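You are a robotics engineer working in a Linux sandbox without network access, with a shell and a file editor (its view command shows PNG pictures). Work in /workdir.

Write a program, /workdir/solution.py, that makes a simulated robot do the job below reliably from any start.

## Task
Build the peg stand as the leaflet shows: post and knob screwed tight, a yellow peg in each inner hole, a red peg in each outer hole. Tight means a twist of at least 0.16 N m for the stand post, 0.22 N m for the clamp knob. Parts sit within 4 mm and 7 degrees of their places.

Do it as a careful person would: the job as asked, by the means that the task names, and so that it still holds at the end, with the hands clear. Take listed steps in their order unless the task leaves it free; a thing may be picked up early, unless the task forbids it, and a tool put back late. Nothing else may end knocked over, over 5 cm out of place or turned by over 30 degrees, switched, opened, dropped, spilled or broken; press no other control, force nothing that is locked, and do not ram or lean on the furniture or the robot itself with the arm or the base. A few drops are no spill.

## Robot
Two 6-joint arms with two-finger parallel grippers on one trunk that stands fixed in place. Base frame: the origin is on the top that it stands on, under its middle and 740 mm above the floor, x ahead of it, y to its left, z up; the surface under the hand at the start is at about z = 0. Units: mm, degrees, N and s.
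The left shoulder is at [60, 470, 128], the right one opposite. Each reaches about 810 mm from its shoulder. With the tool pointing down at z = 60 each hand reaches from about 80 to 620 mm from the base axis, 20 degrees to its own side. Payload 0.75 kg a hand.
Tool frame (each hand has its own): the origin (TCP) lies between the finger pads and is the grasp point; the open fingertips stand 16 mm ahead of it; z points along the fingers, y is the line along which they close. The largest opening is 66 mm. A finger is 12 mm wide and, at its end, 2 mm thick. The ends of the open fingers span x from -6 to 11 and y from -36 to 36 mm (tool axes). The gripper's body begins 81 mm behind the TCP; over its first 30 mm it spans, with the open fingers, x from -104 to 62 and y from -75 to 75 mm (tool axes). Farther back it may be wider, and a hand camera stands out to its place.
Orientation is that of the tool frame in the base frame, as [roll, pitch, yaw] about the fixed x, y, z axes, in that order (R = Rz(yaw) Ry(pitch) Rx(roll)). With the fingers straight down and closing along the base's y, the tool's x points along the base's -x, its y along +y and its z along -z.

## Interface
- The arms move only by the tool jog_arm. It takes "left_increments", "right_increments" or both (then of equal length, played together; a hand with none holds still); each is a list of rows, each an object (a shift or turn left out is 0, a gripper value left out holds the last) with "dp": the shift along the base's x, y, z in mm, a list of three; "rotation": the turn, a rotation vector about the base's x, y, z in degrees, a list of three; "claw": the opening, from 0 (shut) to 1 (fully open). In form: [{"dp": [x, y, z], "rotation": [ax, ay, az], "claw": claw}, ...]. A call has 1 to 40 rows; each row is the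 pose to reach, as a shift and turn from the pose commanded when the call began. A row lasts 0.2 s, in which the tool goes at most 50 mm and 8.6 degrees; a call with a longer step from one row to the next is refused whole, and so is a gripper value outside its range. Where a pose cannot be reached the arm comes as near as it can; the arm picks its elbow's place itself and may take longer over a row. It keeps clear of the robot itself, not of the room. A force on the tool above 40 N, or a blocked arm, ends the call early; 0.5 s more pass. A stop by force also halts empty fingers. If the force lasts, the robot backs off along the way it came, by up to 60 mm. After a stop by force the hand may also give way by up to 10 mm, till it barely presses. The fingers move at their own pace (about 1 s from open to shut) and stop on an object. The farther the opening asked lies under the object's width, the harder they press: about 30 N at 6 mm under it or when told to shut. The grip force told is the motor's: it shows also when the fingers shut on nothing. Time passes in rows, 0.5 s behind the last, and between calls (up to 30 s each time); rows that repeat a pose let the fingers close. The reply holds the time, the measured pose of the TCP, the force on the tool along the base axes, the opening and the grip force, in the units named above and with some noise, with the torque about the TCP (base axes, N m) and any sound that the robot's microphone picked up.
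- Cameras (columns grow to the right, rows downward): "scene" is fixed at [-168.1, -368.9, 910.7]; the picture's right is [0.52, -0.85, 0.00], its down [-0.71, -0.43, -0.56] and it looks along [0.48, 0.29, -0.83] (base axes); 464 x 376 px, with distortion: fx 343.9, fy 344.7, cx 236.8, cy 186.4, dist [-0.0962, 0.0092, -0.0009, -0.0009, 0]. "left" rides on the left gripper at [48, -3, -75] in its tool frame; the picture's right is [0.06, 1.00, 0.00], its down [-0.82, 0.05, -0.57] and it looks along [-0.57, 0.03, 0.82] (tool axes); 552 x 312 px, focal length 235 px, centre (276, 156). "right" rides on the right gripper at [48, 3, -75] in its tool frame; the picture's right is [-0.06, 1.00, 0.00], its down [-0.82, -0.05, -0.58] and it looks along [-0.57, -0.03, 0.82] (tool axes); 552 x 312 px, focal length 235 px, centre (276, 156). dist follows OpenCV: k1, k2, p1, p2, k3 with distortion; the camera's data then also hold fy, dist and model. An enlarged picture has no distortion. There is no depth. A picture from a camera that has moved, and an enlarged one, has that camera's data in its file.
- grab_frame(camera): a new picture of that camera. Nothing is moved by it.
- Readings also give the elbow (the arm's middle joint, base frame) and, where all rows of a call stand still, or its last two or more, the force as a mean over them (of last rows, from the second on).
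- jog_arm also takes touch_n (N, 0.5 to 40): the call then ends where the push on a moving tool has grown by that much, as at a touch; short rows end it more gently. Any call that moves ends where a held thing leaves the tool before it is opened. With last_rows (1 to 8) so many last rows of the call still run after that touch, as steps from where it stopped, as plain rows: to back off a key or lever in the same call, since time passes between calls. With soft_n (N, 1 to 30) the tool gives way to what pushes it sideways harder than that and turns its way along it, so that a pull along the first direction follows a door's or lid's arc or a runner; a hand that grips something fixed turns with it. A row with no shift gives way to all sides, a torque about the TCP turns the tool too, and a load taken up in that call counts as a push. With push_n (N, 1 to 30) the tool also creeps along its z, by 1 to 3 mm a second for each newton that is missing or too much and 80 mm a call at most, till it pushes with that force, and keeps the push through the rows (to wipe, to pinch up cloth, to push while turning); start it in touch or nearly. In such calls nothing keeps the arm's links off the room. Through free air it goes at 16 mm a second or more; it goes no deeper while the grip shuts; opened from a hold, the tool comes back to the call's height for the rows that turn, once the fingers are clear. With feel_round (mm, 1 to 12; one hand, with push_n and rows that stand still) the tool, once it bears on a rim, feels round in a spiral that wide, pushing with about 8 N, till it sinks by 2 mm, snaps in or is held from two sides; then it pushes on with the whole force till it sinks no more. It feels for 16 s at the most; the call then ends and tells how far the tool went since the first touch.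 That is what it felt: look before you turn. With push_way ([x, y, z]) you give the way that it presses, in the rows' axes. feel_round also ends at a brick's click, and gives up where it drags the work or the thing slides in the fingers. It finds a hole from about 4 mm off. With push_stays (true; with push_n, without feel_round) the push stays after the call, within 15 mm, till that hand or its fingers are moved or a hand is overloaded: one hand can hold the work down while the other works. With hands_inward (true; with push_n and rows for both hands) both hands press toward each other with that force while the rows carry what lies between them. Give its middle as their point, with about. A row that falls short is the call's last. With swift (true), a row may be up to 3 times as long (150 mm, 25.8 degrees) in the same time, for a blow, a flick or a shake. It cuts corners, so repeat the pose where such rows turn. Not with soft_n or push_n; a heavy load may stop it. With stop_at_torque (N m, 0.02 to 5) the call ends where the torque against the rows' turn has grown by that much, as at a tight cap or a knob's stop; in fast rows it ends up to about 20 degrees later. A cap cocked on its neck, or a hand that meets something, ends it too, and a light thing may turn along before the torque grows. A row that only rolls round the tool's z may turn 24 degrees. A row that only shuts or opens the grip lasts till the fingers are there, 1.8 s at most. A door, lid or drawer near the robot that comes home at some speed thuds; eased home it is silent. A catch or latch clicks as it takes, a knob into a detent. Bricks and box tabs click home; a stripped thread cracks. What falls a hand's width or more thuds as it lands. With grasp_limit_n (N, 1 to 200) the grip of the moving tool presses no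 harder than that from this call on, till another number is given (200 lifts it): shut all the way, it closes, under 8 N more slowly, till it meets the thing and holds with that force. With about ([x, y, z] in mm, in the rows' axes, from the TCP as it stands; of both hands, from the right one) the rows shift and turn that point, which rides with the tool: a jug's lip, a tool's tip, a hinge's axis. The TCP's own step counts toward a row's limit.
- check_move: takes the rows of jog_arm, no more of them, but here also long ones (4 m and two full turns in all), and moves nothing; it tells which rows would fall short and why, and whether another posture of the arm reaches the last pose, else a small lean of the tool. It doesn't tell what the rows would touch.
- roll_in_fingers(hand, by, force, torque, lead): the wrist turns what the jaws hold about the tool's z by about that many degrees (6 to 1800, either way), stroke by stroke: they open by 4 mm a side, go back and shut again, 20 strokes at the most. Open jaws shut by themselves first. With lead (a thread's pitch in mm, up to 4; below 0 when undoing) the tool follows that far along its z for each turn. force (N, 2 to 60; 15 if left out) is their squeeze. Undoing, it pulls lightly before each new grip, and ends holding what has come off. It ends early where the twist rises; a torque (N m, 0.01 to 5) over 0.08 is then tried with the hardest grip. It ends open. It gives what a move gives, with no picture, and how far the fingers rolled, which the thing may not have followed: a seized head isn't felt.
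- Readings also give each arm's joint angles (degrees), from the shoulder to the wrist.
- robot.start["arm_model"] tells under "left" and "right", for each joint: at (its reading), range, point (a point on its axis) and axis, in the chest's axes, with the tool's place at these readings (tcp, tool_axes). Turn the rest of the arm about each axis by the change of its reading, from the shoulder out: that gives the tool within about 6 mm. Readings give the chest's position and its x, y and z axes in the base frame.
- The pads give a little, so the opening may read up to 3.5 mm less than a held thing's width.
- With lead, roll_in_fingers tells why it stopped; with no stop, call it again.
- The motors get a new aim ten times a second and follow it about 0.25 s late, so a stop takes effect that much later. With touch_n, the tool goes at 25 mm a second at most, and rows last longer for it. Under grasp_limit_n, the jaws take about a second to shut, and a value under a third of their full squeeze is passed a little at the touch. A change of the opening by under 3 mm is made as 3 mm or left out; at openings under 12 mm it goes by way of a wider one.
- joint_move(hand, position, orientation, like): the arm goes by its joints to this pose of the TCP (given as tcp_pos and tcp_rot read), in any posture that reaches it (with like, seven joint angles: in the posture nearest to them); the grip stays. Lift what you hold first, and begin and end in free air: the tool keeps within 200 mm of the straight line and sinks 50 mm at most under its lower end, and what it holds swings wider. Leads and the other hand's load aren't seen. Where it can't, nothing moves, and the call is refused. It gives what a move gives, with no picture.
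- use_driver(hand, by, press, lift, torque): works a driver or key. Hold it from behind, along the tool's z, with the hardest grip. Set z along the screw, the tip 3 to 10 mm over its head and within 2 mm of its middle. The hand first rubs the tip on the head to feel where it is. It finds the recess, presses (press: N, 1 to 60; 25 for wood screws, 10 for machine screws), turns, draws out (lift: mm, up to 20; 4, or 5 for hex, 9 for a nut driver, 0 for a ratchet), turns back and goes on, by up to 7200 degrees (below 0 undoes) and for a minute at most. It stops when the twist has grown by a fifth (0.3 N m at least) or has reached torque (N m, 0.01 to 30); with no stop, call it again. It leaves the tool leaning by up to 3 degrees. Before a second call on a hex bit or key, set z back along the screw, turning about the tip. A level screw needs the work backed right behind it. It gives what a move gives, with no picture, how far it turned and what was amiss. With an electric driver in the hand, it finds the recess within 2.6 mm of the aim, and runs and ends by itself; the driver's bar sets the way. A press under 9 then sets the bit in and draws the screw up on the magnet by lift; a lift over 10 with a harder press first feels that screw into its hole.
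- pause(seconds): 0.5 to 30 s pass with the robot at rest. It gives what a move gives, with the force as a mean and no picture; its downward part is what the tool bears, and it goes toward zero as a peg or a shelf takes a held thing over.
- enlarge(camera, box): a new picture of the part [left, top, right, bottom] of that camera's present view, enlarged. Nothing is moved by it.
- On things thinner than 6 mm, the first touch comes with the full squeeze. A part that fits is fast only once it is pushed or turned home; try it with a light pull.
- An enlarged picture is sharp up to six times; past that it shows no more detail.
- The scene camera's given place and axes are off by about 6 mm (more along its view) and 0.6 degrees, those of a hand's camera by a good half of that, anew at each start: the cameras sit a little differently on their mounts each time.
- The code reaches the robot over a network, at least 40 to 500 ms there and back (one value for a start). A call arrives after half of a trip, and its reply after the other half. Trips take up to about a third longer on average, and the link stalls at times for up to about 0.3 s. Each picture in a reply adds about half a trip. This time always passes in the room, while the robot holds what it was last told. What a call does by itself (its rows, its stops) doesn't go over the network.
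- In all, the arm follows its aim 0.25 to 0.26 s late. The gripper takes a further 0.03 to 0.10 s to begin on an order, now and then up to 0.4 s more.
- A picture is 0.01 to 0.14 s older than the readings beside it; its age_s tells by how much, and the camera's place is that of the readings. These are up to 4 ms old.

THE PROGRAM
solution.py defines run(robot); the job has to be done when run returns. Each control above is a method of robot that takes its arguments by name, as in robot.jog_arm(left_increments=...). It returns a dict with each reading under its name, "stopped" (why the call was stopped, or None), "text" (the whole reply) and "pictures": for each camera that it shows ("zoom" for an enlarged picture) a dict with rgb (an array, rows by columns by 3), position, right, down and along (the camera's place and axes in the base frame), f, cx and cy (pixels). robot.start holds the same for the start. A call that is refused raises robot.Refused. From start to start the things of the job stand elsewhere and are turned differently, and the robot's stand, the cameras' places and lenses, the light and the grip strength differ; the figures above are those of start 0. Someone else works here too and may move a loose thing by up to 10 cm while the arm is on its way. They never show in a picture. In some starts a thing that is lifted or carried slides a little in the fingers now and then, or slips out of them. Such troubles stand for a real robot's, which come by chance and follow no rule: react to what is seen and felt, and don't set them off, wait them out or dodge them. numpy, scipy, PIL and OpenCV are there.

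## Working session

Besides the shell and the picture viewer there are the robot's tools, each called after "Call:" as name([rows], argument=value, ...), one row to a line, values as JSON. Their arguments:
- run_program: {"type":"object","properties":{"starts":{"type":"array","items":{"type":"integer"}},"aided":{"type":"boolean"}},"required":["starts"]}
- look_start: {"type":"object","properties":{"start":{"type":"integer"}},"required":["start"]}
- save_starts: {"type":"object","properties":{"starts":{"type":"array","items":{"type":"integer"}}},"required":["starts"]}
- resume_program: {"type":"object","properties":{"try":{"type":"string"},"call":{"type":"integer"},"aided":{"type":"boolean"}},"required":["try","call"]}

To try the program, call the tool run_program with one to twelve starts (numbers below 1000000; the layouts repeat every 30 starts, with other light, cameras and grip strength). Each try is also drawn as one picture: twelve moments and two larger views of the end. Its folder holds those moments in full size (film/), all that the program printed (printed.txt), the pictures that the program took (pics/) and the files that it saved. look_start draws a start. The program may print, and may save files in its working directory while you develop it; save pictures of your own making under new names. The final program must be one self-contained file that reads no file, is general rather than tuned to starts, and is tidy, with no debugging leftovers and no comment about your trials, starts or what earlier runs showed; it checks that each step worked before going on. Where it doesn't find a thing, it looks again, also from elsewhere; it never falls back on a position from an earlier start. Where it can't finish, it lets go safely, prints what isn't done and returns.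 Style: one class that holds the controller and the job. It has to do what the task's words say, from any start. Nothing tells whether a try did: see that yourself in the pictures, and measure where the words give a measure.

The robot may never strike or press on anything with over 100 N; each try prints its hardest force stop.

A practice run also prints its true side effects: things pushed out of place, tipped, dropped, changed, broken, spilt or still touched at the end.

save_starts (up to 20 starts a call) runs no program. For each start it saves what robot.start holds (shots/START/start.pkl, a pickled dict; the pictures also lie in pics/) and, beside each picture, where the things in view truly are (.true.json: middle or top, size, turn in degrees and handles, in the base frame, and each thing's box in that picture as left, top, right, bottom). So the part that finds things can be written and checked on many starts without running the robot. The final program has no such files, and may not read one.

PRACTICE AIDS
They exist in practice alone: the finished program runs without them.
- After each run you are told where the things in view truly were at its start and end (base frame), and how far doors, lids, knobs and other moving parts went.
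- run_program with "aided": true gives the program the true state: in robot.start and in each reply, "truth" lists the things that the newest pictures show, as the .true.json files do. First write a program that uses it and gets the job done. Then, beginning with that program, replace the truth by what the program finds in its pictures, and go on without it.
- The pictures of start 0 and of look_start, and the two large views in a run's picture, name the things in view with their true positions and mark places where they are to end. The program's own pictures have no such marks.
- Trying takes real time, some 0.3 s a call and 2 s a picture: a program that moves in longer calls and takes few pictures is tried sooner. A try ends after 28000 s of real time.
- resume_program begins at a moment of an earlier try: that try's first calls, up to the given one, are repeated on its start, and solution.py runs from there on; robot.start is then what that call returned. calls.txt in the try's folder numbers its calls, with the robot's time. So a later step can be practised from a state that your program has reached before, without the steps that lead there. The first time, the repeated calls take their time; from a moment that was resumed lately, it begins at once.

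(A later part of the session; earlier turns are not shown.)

View /workdir/v/a.png

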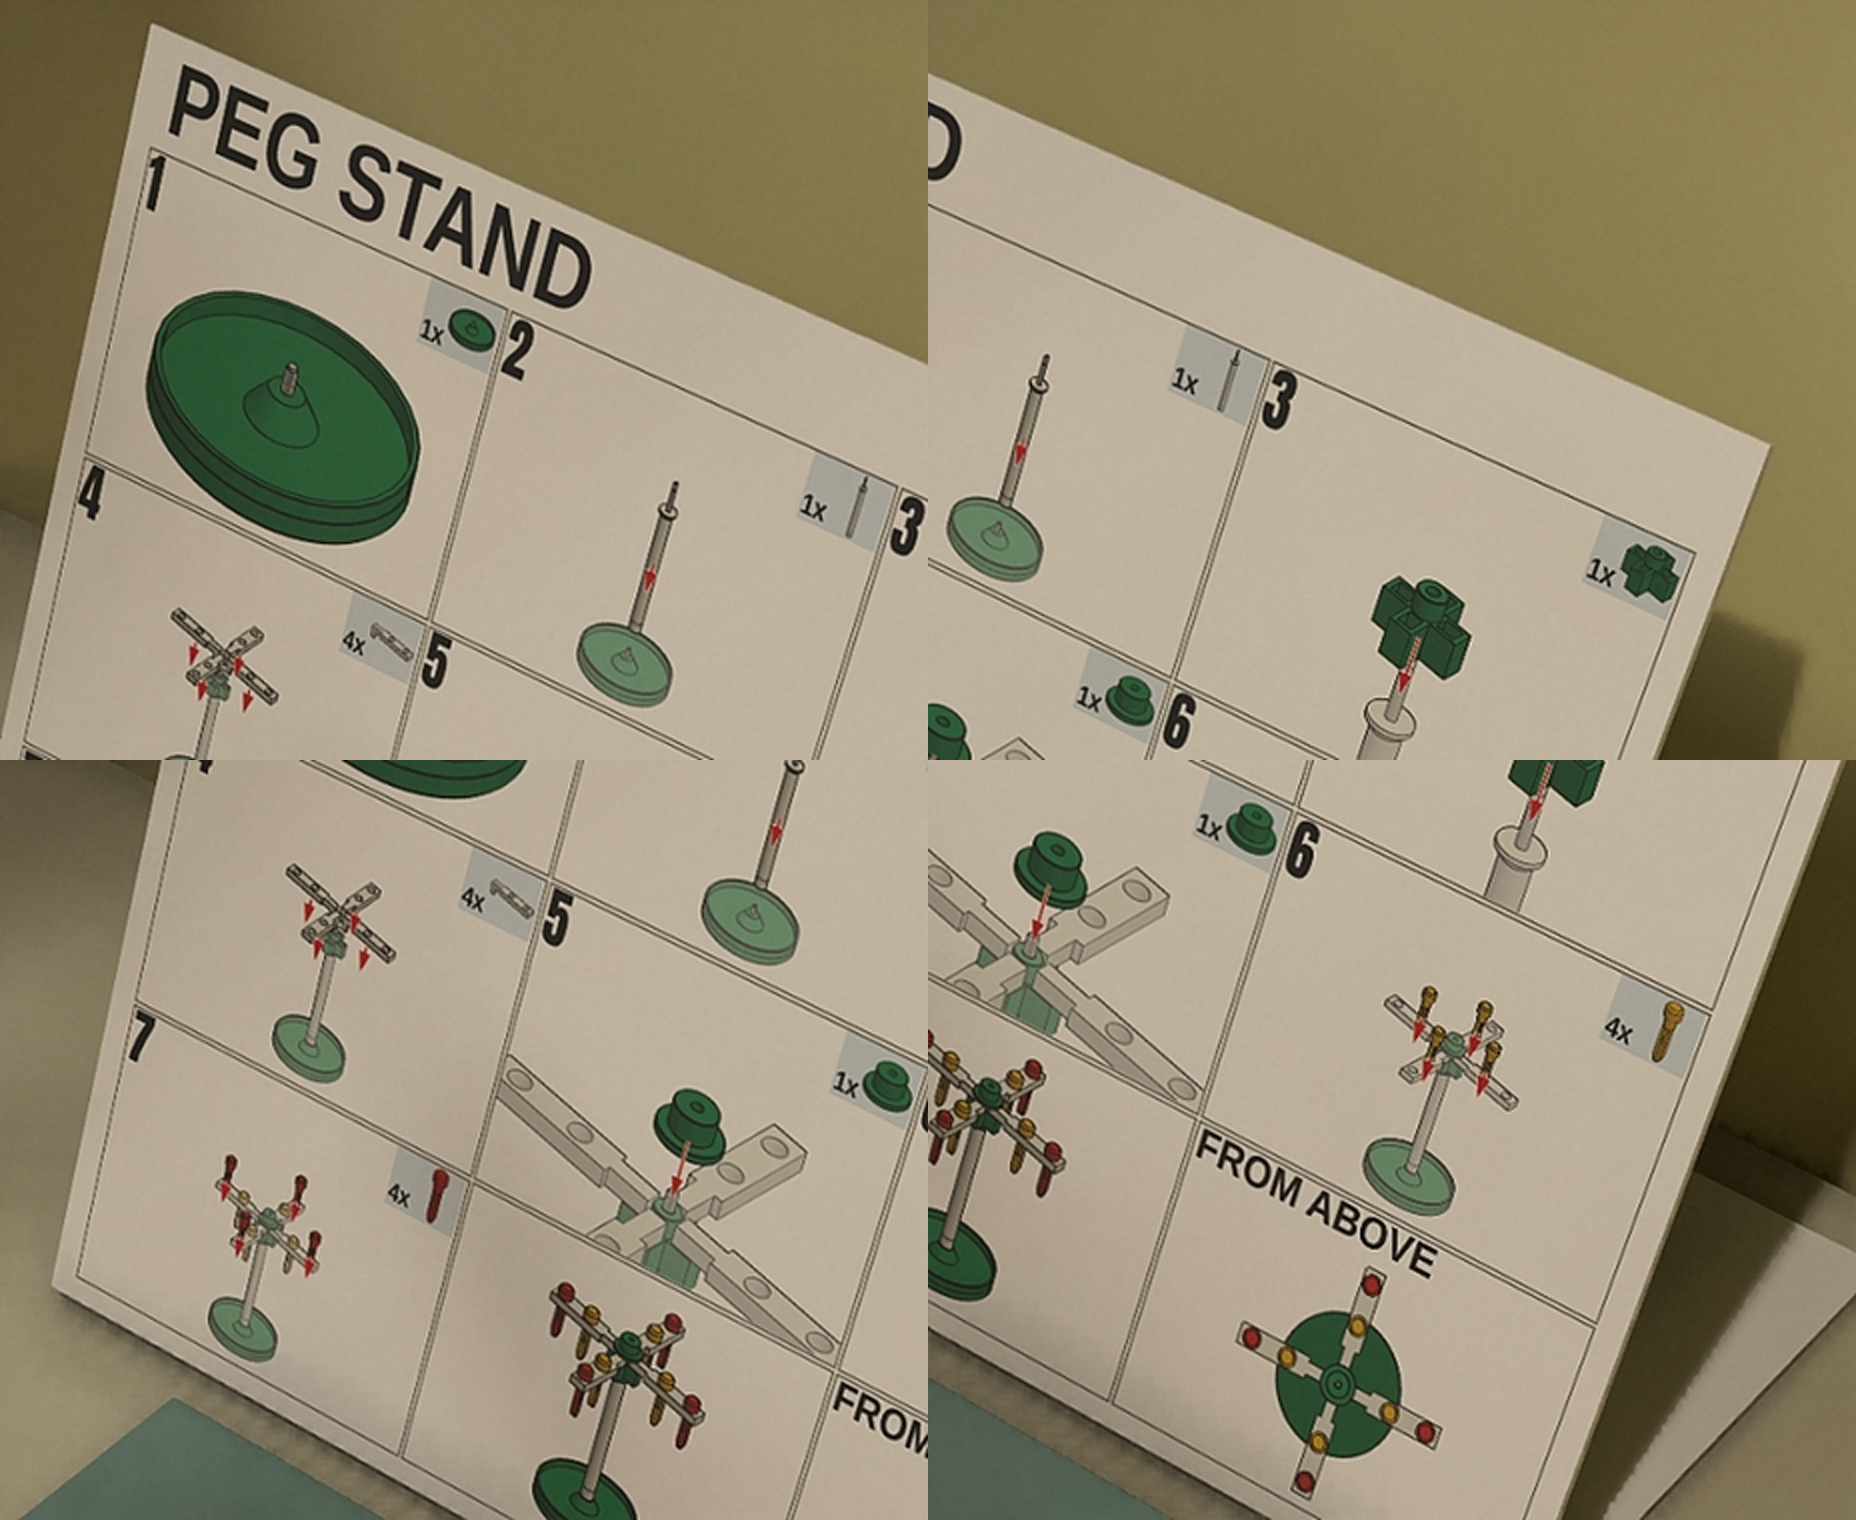

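View /workdir/v/b.png

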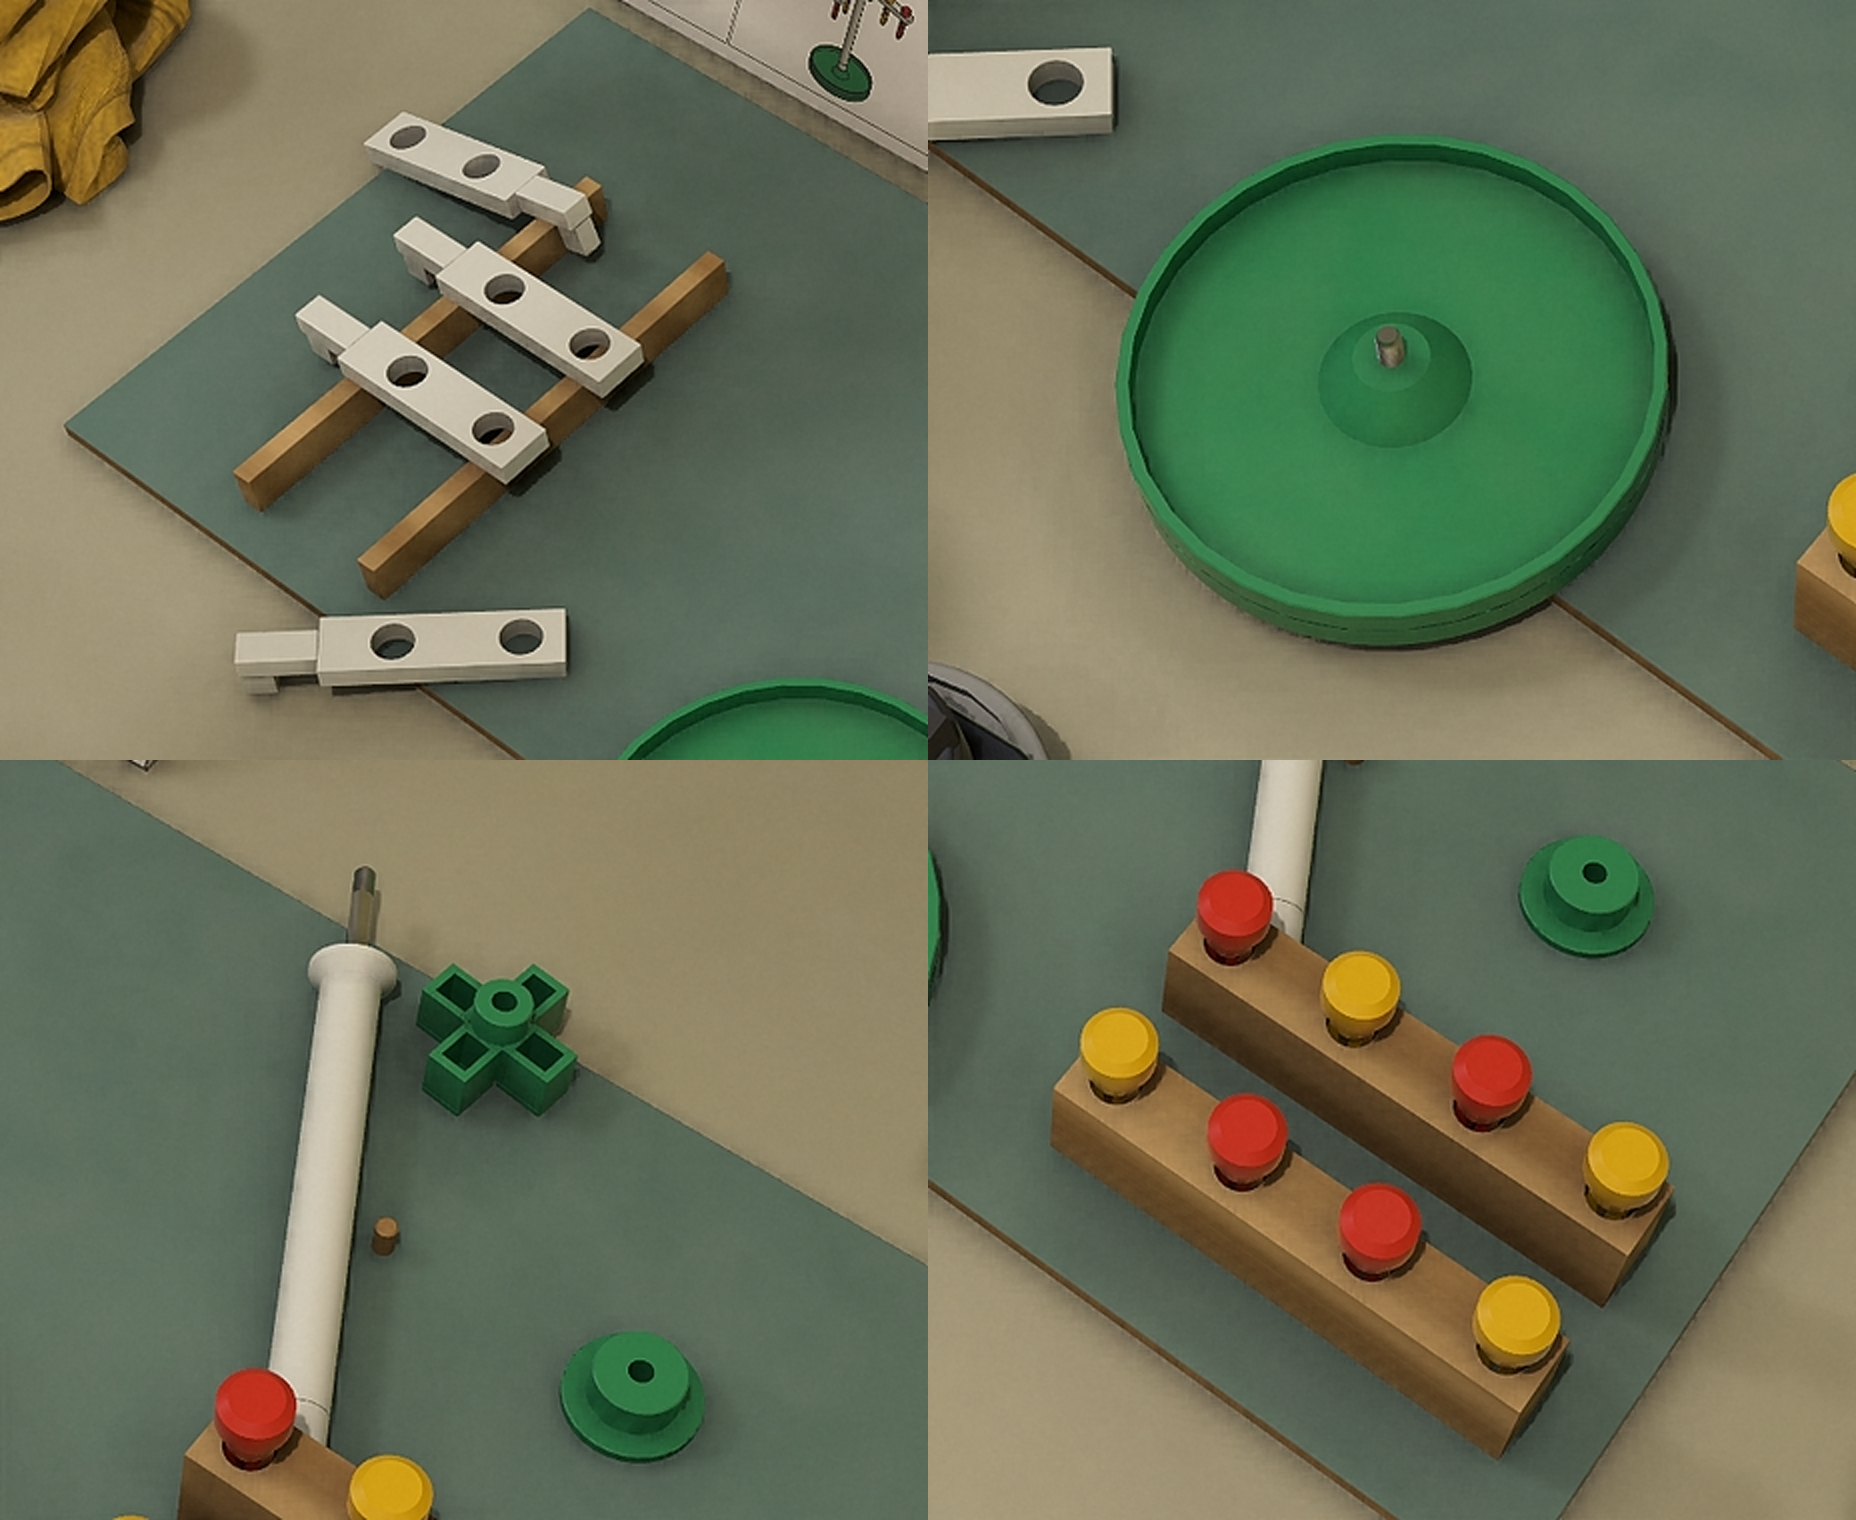

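```bash
cd /workdir; cat > lay.py <<'E'
import json,pickle,numpy as np
for s in range(30):
    th={}
    for c in ['scene','left','right']:
        for t in json.load(open(f'shots/{s}/pics/000_{c}.true.json'))['things']:
            th[(t['name'],tuple(t['centre']))]=t
    d=pickle.load(open(f'shots/{s}/start.pkl','rb'))
    p=d['pictures']['scene']
    print(s,'cam',p['position'].astype(int),int(p['f']),'n',len(th), 'chest',d['chest position'], d['arm_model']['left']['point'][0])
    o=''
    for n in ['weighted foot','stand post','arm hub','clamp knob']:
        for t in th.values():
            if t['name']==n: o+=f" {n.split()[-1]}{[int(x) for x in t['centre']]}y{int(t['yaw'])}t{t['tilt']}"
    print('  ',o)
    print('   arms',' '.join(f"{[int(x) for x in t['centre']]}y{int(t['yaw'])}t{t['tilt']}" for t in th.values() if t['name']=='peg arm'))
    pg=np.array([t['centre'] for t in th.values() if 'hanging' in t['name']])
    sz={(t['name'][:9],tuple(t['size'])) for t in th.values()}
    if s==0: sz0=sz
    print('   pegs',len(pg),pg.mean(0).round(), max(t['tilt'] for t in th.values() if 'hanging' in t['name']), sz-sz0)
E
python lay.py
```

```text
0 cam [-168 -368  910] 343 n 16 chest [0.2, 0.0, 128.0] [60.0, 470.0, -48.0]
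    foot[201, -35, 28]y25t0 post[412, -165, 22]y-158t89 hub[485, -194, 25]y166t0 knob[381, -296, 18]y-96t0
   arms [205, 163, 10]y-53t5 [311, 236, 27]y-96t0 [370, 230, 27]y-96t0 [431, 296, 17]y85t13
   pegs 8 [ 235. -275.   46.] 0 set()
1 cam [-386 -425 1191] 466 n 16 chest [-0.0, -0.1, 127.8] [60.0, 470.0, -48.0]
    foot[199, -18, 28]y-123t0 post[498, -140, 19]y92t90 hub[455, -13, 25]y-59t0 knob[372, -293, 18]y-100t0
   arms [273, 253, 27]y-100t0 [332, 243, 27]y-100t0 [391, 233, 27]y-100t0 [508, 306, 14]y30t14
   pegs 8 [ 228. -263.   46.] 0 set()
2 cam [ -92 -440  886] 345 n 16 chest [0.1, 0.1, 127.9] [60.0, 470.0, -48.0]
    foot[236, -33, 28]y31t0 post[553, -66, 19]y-99t90 hub[418, 104, 25]y91t0 knob[454, -274, 18]y-89t0
   arms [254, 304, 20]y100t13 [315, 246, 27]y-89t0 [375, 247, 27]y-89t0 [461, 243, 25]y-125t2
   pegs 8 [ 306. -271.   46.] 0 set()
3 cam [-296 1201 1261] 466 n 16 chest [0.0, 0.2, 128.0] [60.0, 470.0, -48.0]
    foot[197, -5, 28]y35t0 post[455, -132, 20]y93t87 hub[393, -97, 25]y71t0 knob[268, -271, 18]y-88t0
   arms [250, 288, 27]y-80t0 [316, 257, 27]y-104t0 [374, 243, 27]y-104t0 [477, 322, 11]y91t12
   pegs 8 [ 178. -241.   46.] 0 set()
4 cam [-246 -502  754] 431 n 16 chest [0.0, 0.1, 128.2] [60.0, 470.0, -48.0]
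    foot[250, 10, 28]y-13t0 post[320, -213, 22]y-179t88 hub[385, -78, 25]y-171t0 knob[364, -309, 18]y-99t0
   arms [206, 201, 21]y-163t93 [249, 310, 11]y-154t12 [381, 217, 27]y-99t0 [494, 261, 25]y-155t3
   pegs 8 [ 220. -280.   46.] 0 set()
5 cam [-126 -494  838] 366 n 16 chest [0.2, -0.1, 128.0] [60.0, 470.0, -48.0]
    foot[276, 23, 28]y44t0 post[434, -86, 21]y-90t88 hub[468, 104, 25]y-177t0 knob[353, -242, 18]y-94t0
   arms [231, 179, 15]y-7t8 [187, 269, 22]y26t90 [304, 378, 15]y175t8 [422, 319, 22]y-117t90
   pegs 8 [ 207. -227.   46.] 0 set()
6 cam [-331  801 1018] 465 n 16 chest [-0.1, -0.1, 128.0] [60.0, 470.0, -48.0]
    foot[243, 96, 28]y-155t0 post[509, 35, 19]y83t90 hub[526, 120, 25]y95t0 knob[410, -145, 18]y-106t0
   arms [203, 272, 22]y34t13 [282, 354, 27]y-85t0 [342, 359, 27]y-85t0 [444, 352, 25]y-118t4
   pegs 8 [ 311. -162.   46.] 0 set()
7 cam [-31 556 923] 373 n 16 chest [0.1, -0.1, 128.1] [60.0, 470.0, -48.0]
    foot[271, 61, 28]y42t0 post[447, -100, 22]y-176t88 hub[532, -161, 25]y110t0 knob[385, -229, 18]y123t0
   arms [238, 334, 27]y-91t3 [300, 301, 27]y-90t0 [360, 301, 27]y-90t0 [447, 334, 22]y90t90
   pegs 8 [ 282. -216.   46.] 0 set()
8 cam [-321 -530  663] 466 n 16 chest [-0.0, 0.0, 128.1] [60.0, 470.0, -48.0]
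    foot[174, 10, 28]y-73t5 post[474, -88, 19]y-122t90 hub[437, 44, 25]y147t0 knob[407, -231, 18]y-90t0
   arms [237, 340, 26]y-85t3 [337, 391, 15]y1t8 [337, 291, 27]y-90t0 [464, 313, 15]y-90t8
   pegs 8 [ 260. -226.   46.] 0 set()
9 cam [-254 -374  817] 402 n 16 chest [0.1, 0.2, 128.0] [60.0, 470.0, -48.0]
    foot[306, -56, 28]y-1t0 post[429, -144, 22]y-166t88 hub[525, -144, 25]y125t0 knob[404, -282, 18]y-97t0
   arms [259, 335, 10]y-25t5 [343, 189, 25]y-105t17 [548, 243, 15]y-95t8 [482, 309, 25]y-125t2
   pegs 8 [ 258. -260.   46.] 0 set()
10 cam [-140 -442  876] 367 n 16 chest [0.1, 0.0, 128.2] [60.0, 470.0, -48.0]
    foot[219, 36, 28]y-84t0 post[474, -102, 21]y107t88 hub[473, -11, 25]y44t0 knob[411, -256, 18]y25t0
   arms [217, 338, 22]y-49t9 [313, 253, 27]y80t0 [362, 264, 27]y-94t0 [453, 225, 26]y-128t4
   pegs 8 [ 245. -244.   46.] 0 set()
11 cam [-147 -442  869] 350 n 16 chest [-0.1, -0.1, 128.1] [60.0, 470.0, -48.0]
    foot[175, 26, 27]y110t5 post[469, -120, 21]y-114t88 hub[479, -3, 25]y-28t0 knob[393, -288, 18]y-94t0
   arms [204, 228, 23]y-53t9 [301, 241, 27]y-94t0 [338, 166, 26]y88t3 [497, 245, 15]y87t8
   pegs 8 [ 246. -272.   46.] 0 set()
12 cam [  -3 -432  945] 319 n 16 chest [0.1, -0.1, 127.9] [60.0, 470.0, -48.0]
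    foot[314, -30, 28]y79t0 post[339, -218, 131]y76t0 hub[388, 109, 25]y-77t0 knob[341, -292, 18]y-129t0
   arms [197, 158, 10]y10t5 [203, 323, 14]y-96t90 [337, 259, 27]y131t4 [461, 307, 14]y-96t38
   pegs 8 [ 247. -270.   46.] 0 set()
13 cam [-259 -549  682] 466 n 16 chest [0.1, 0.0, 127.9] [60.0, 470.0, -48.0]
    foot[285, -38, 28]y75t0 post[460, -101, 21]y-75t88 hub[446, -16, 25]y14t0 knob[413, -270, 18]y-88t0
   arms [140, 253, 15]y-90t180 [277, 121, 15]y1t8 [463, 286, 15]y129t8 [351, 289, 26]y-55t4
   pegs 8 [ 266. -270.   46.] 0 set()
14 cam [-690 1326 1582] 466 n 16 chest [0.2, -0.1, 128.0] [60.0, 470.0, -48.0]
    foot[303, -57, 28]y-98t0 post[502, -102, 21]y-77t88 hub[479, 8, 25]y-74t0 knob[414, -280, 18]y-97t0
   arms [289, 261, 27]y-97t0 [349, 254, 27]y-97t0 [313, 71, 15]y-7t8 [514, 301, 25]y-145t3
   pegs 8 [ 268. -256.   46.] 0 set()
15 cam [118 604 929] 379 n 16 chest [-0.0, -0.0, 128.0] [60.0, 470.0, -48.0]
    foot[309, -19, 28]y-25t0 post[370, -178, 131]y3t0 hub[483, 18, 25]y128t0 knob[421, -245, 18]y103t0
   arms [207, 283, 11]y173t12 [525, 289, 15]y102t8 [413, 306, 26]y-165t8 [303, 173, 15]y179t8
   pegs 8 [ 288. -245.   46.] 0 set()
16 cam [-121 -322  899] 346 n 16 chest [-0.1, 0.1, 128.2] [60.0, 470.0, -48.0]
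    foot[236, 37, 28]y-50t0 post[520, -67, 20]y96t87 hub[487, 27, 25]y-32t0 knob[431, -216, 18]y-92t0
   arms [225, 212, 10]y-3t5 [177, 319, 15]y-70t180 [368, 353, 23]y67t15 [441, 372, 25]y-96t2
   pegs 8 [ 284. -207.   46.] 0 set()
17 cam [-506 1603 1532] 466 n 16 chest [-0.1, -0.1, 128.1] [60.0, 470.0, -48.0]
    foot[234, 51, 28]y-115t0 post[412, -67, 22]y-45t89 hub[536, -79, 23]y-173t12 knob[412, -199, 18]y-91t0
   arms [220, 234, 10]y-8t5 [479, 355, 15]y-98t8 [304, 395, 25]y-97t2 [408, 322, 27]y-91t0
   pegs 8 [ 265. -193.   46.] 0 set()
18 cam [ 46 551 964] 368 n 16 chest [-0.0, -0.1, 127.9] [60.0, 470.0, -48.0]
    foot[234, 3, 28]y67t0 post[314, -221, 22]y166t88 hub[422, -17, 25]y50t0 knob[372, -304, 18]y-100t0
   arms [225, 236, 10]y-22t5 [254, 341, 12]y84t11 [539, 234, 15]y73t8 [443, 251, 26]y-102t3
   pegs 8 [ 227. -274.   46.] 0 set()
19 cam [-356 1032  798] 466 n 16 chest [-0.1, 0.0, 128.1] [60.0, 470.0, -48.0]
    foot[215, 37, 28]y-29t0 post[386, -141, 22]y-139t88 hub[424, -34, 25]y-92t0 knob[382, -257, 18]y-44t0
   arms [202, 340, 11]y100t12 [245, 184, 23]y168t180 [361, 271, 27]y-98t0 [485, 292, 15]y63t8
   pegs 8 [ 216. -231.   46.] 0 set()
20 cam [-236 -504  739] 442 n 16 chest [-0.0, -0.1, 128.0] [60.0, 470.0, -48.0]
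    foot[276, -2, 28]y-9t0 post[482, -65, 20]y112t87 hub[472, 184, 25]y79t0 knob[347, -244, 18]y-125t0
   arms [194, 201, 26]y79t3 [272, 279, 27]y-92t0 [332, 278, 27]y-92t0 [400, 300, 27]y-103t0
   pegs 8 [ 240. -236.   46.] 0 set()
21 cam [-31 496 943] 358 n 16 chest [0.0, -0.1, 128.2] [60.0, 470.0, -48.0]
    foot[252, 52, 28]y125t0 post[437, -143, 22]y15t88 hub[546, -92, 25]y56t0 knob[400, -228, 18]y-77t0
   arms [217, 304, 27]y-106t4 [294, 277, 27]y-85t0 [354, 281, 27]y-85t0 [477, 337, 22]y-143t90
   pegs 8 [ 318. -240.   46.] 0 set()
22 cam [ 15 535 950] 375 n 16 chest [-0.1, 0.1, 127.9] [60.0, 470.0, -48.0]
    foot[216, -28, 28]y-19t5 post[547, -57, 19]y-17t90 hub[380, 46, 25]y150t0 knob[466, -257, 18]y-86t0
   arms [324, 130, 15]y16t8 [247, 313, 10]y-8t5 [364, 259, 27]y-86t0 [424, 263, 27]y-86t0
   pegs 8 [ 319. -261.   46.] 0 set()
23 cam [-475  845 1452] 466 n 16 chest [0.1, 0.0, 128.1] [60.0, 470.0, -48.0]
    foot[218, 70, 28]y92t0 post[413, -154, 22]y-104t89 hub[424, 2, 25]y-33t0 knob[453, -229, 18]y-87t0
   arms [191, 341, 10]y17t5 [351, 140, 15]y73t8 [356, 289, 27]y-87t0 [217, 227, 22]y131t90
   pegs 8 [ 306. -231.   46.] 0 set()
24 cam [ 72 516 956] 356 n 16 chest [0.0, 0.1, 128.1] [60.0, 470.0, -48.0]
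    foot[225, 28, 28]y-126t0 post[335, -187, 22]y86t89 hub[515, -57, 25]y-137t0 knob[398, -264, 18]y-96t0
   arms [259, 273, 27]y-96t0 [320, 317, 26]y-97t3 [526, 283, 15]y65t8 [404, 316, 26]y-68t3
   pegs 8 [ 252. -245.   46.] 0 set()
25 cam [-151 -315  919] 341 n 16 chest [-0.1, 0.1, 128.0] [60.0, 470.0, -48.0]
    foot[309, 6, 28]y-14t0 post[352, -152, 22]y-133t88 hub[479, -73, 25]y142t0 knob[364, -231, 18]y-99t0
   arms [276, 284, 27]y81t0 [320, 305, 27]y-99t0 [399, 352, 20]y86t13 [484, 313, 15]y119t8
   pegs 8 [ 219. -202.   46.] 0 set()
26 cam [-924 1489 1291] 466 n 16 chest [0.0, -0.0, 127.9] [60.0, 470.0, -48.0]
    foot[198, 65, 28]y85t0 post[439, -127, 22]y171t88 hub[434, 27, 25]y169t0 knob[369, -266, 18]y2t0
   arms [218, 241, 27]y75t0 [328, 79, 15]y90t8 [314, 305, 26]y-127t3 [486, 192, 23]y-147t180
   pegs 8 [ 261. -268.   46.] 0 set()
27 cam [-351 1181 1299] 466 n 16 chest [-0.1, -0.2, 127.9] [60.0, 470.0, -48.0]
    foot[264, 29, 28]y-72t0 post[464, -158, 21]y85t88 hub[475, -24, 25]y-86t0 knob[341, -287, 18]y12t0
   arms [256, 283, 23]y87t16 [327, 230, 27]y-97t0 [386, 222, 27]y-97t0 [481, 297, 22]y-86t90
   pegs 8 [ 244. -281.   46.] 0 set()
28 cam [154 592 881] 346 n 16 chest [-0.1, 0.1, 128.2] [60.0, 470.0, -48.0]
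    foot[228, 65, 28]y-18t0 post[517, -100, 19]y-83t87 hub[425, 48, 25]y-83t0 knob[359, -260, 18]y155t0
   arms [288, 288, 27]y-42t5 [444, 248, 15]y92t8 [401, 255, 27]y-89t0Traceback (most recent call last):
  File "/workdir/lay.py", line 17, in <module>
    sz={(t['name'][:9],tuple(t['size'])) for t in th.values()}
                             ~^^^^^^^^
KeyError: 'size'
```

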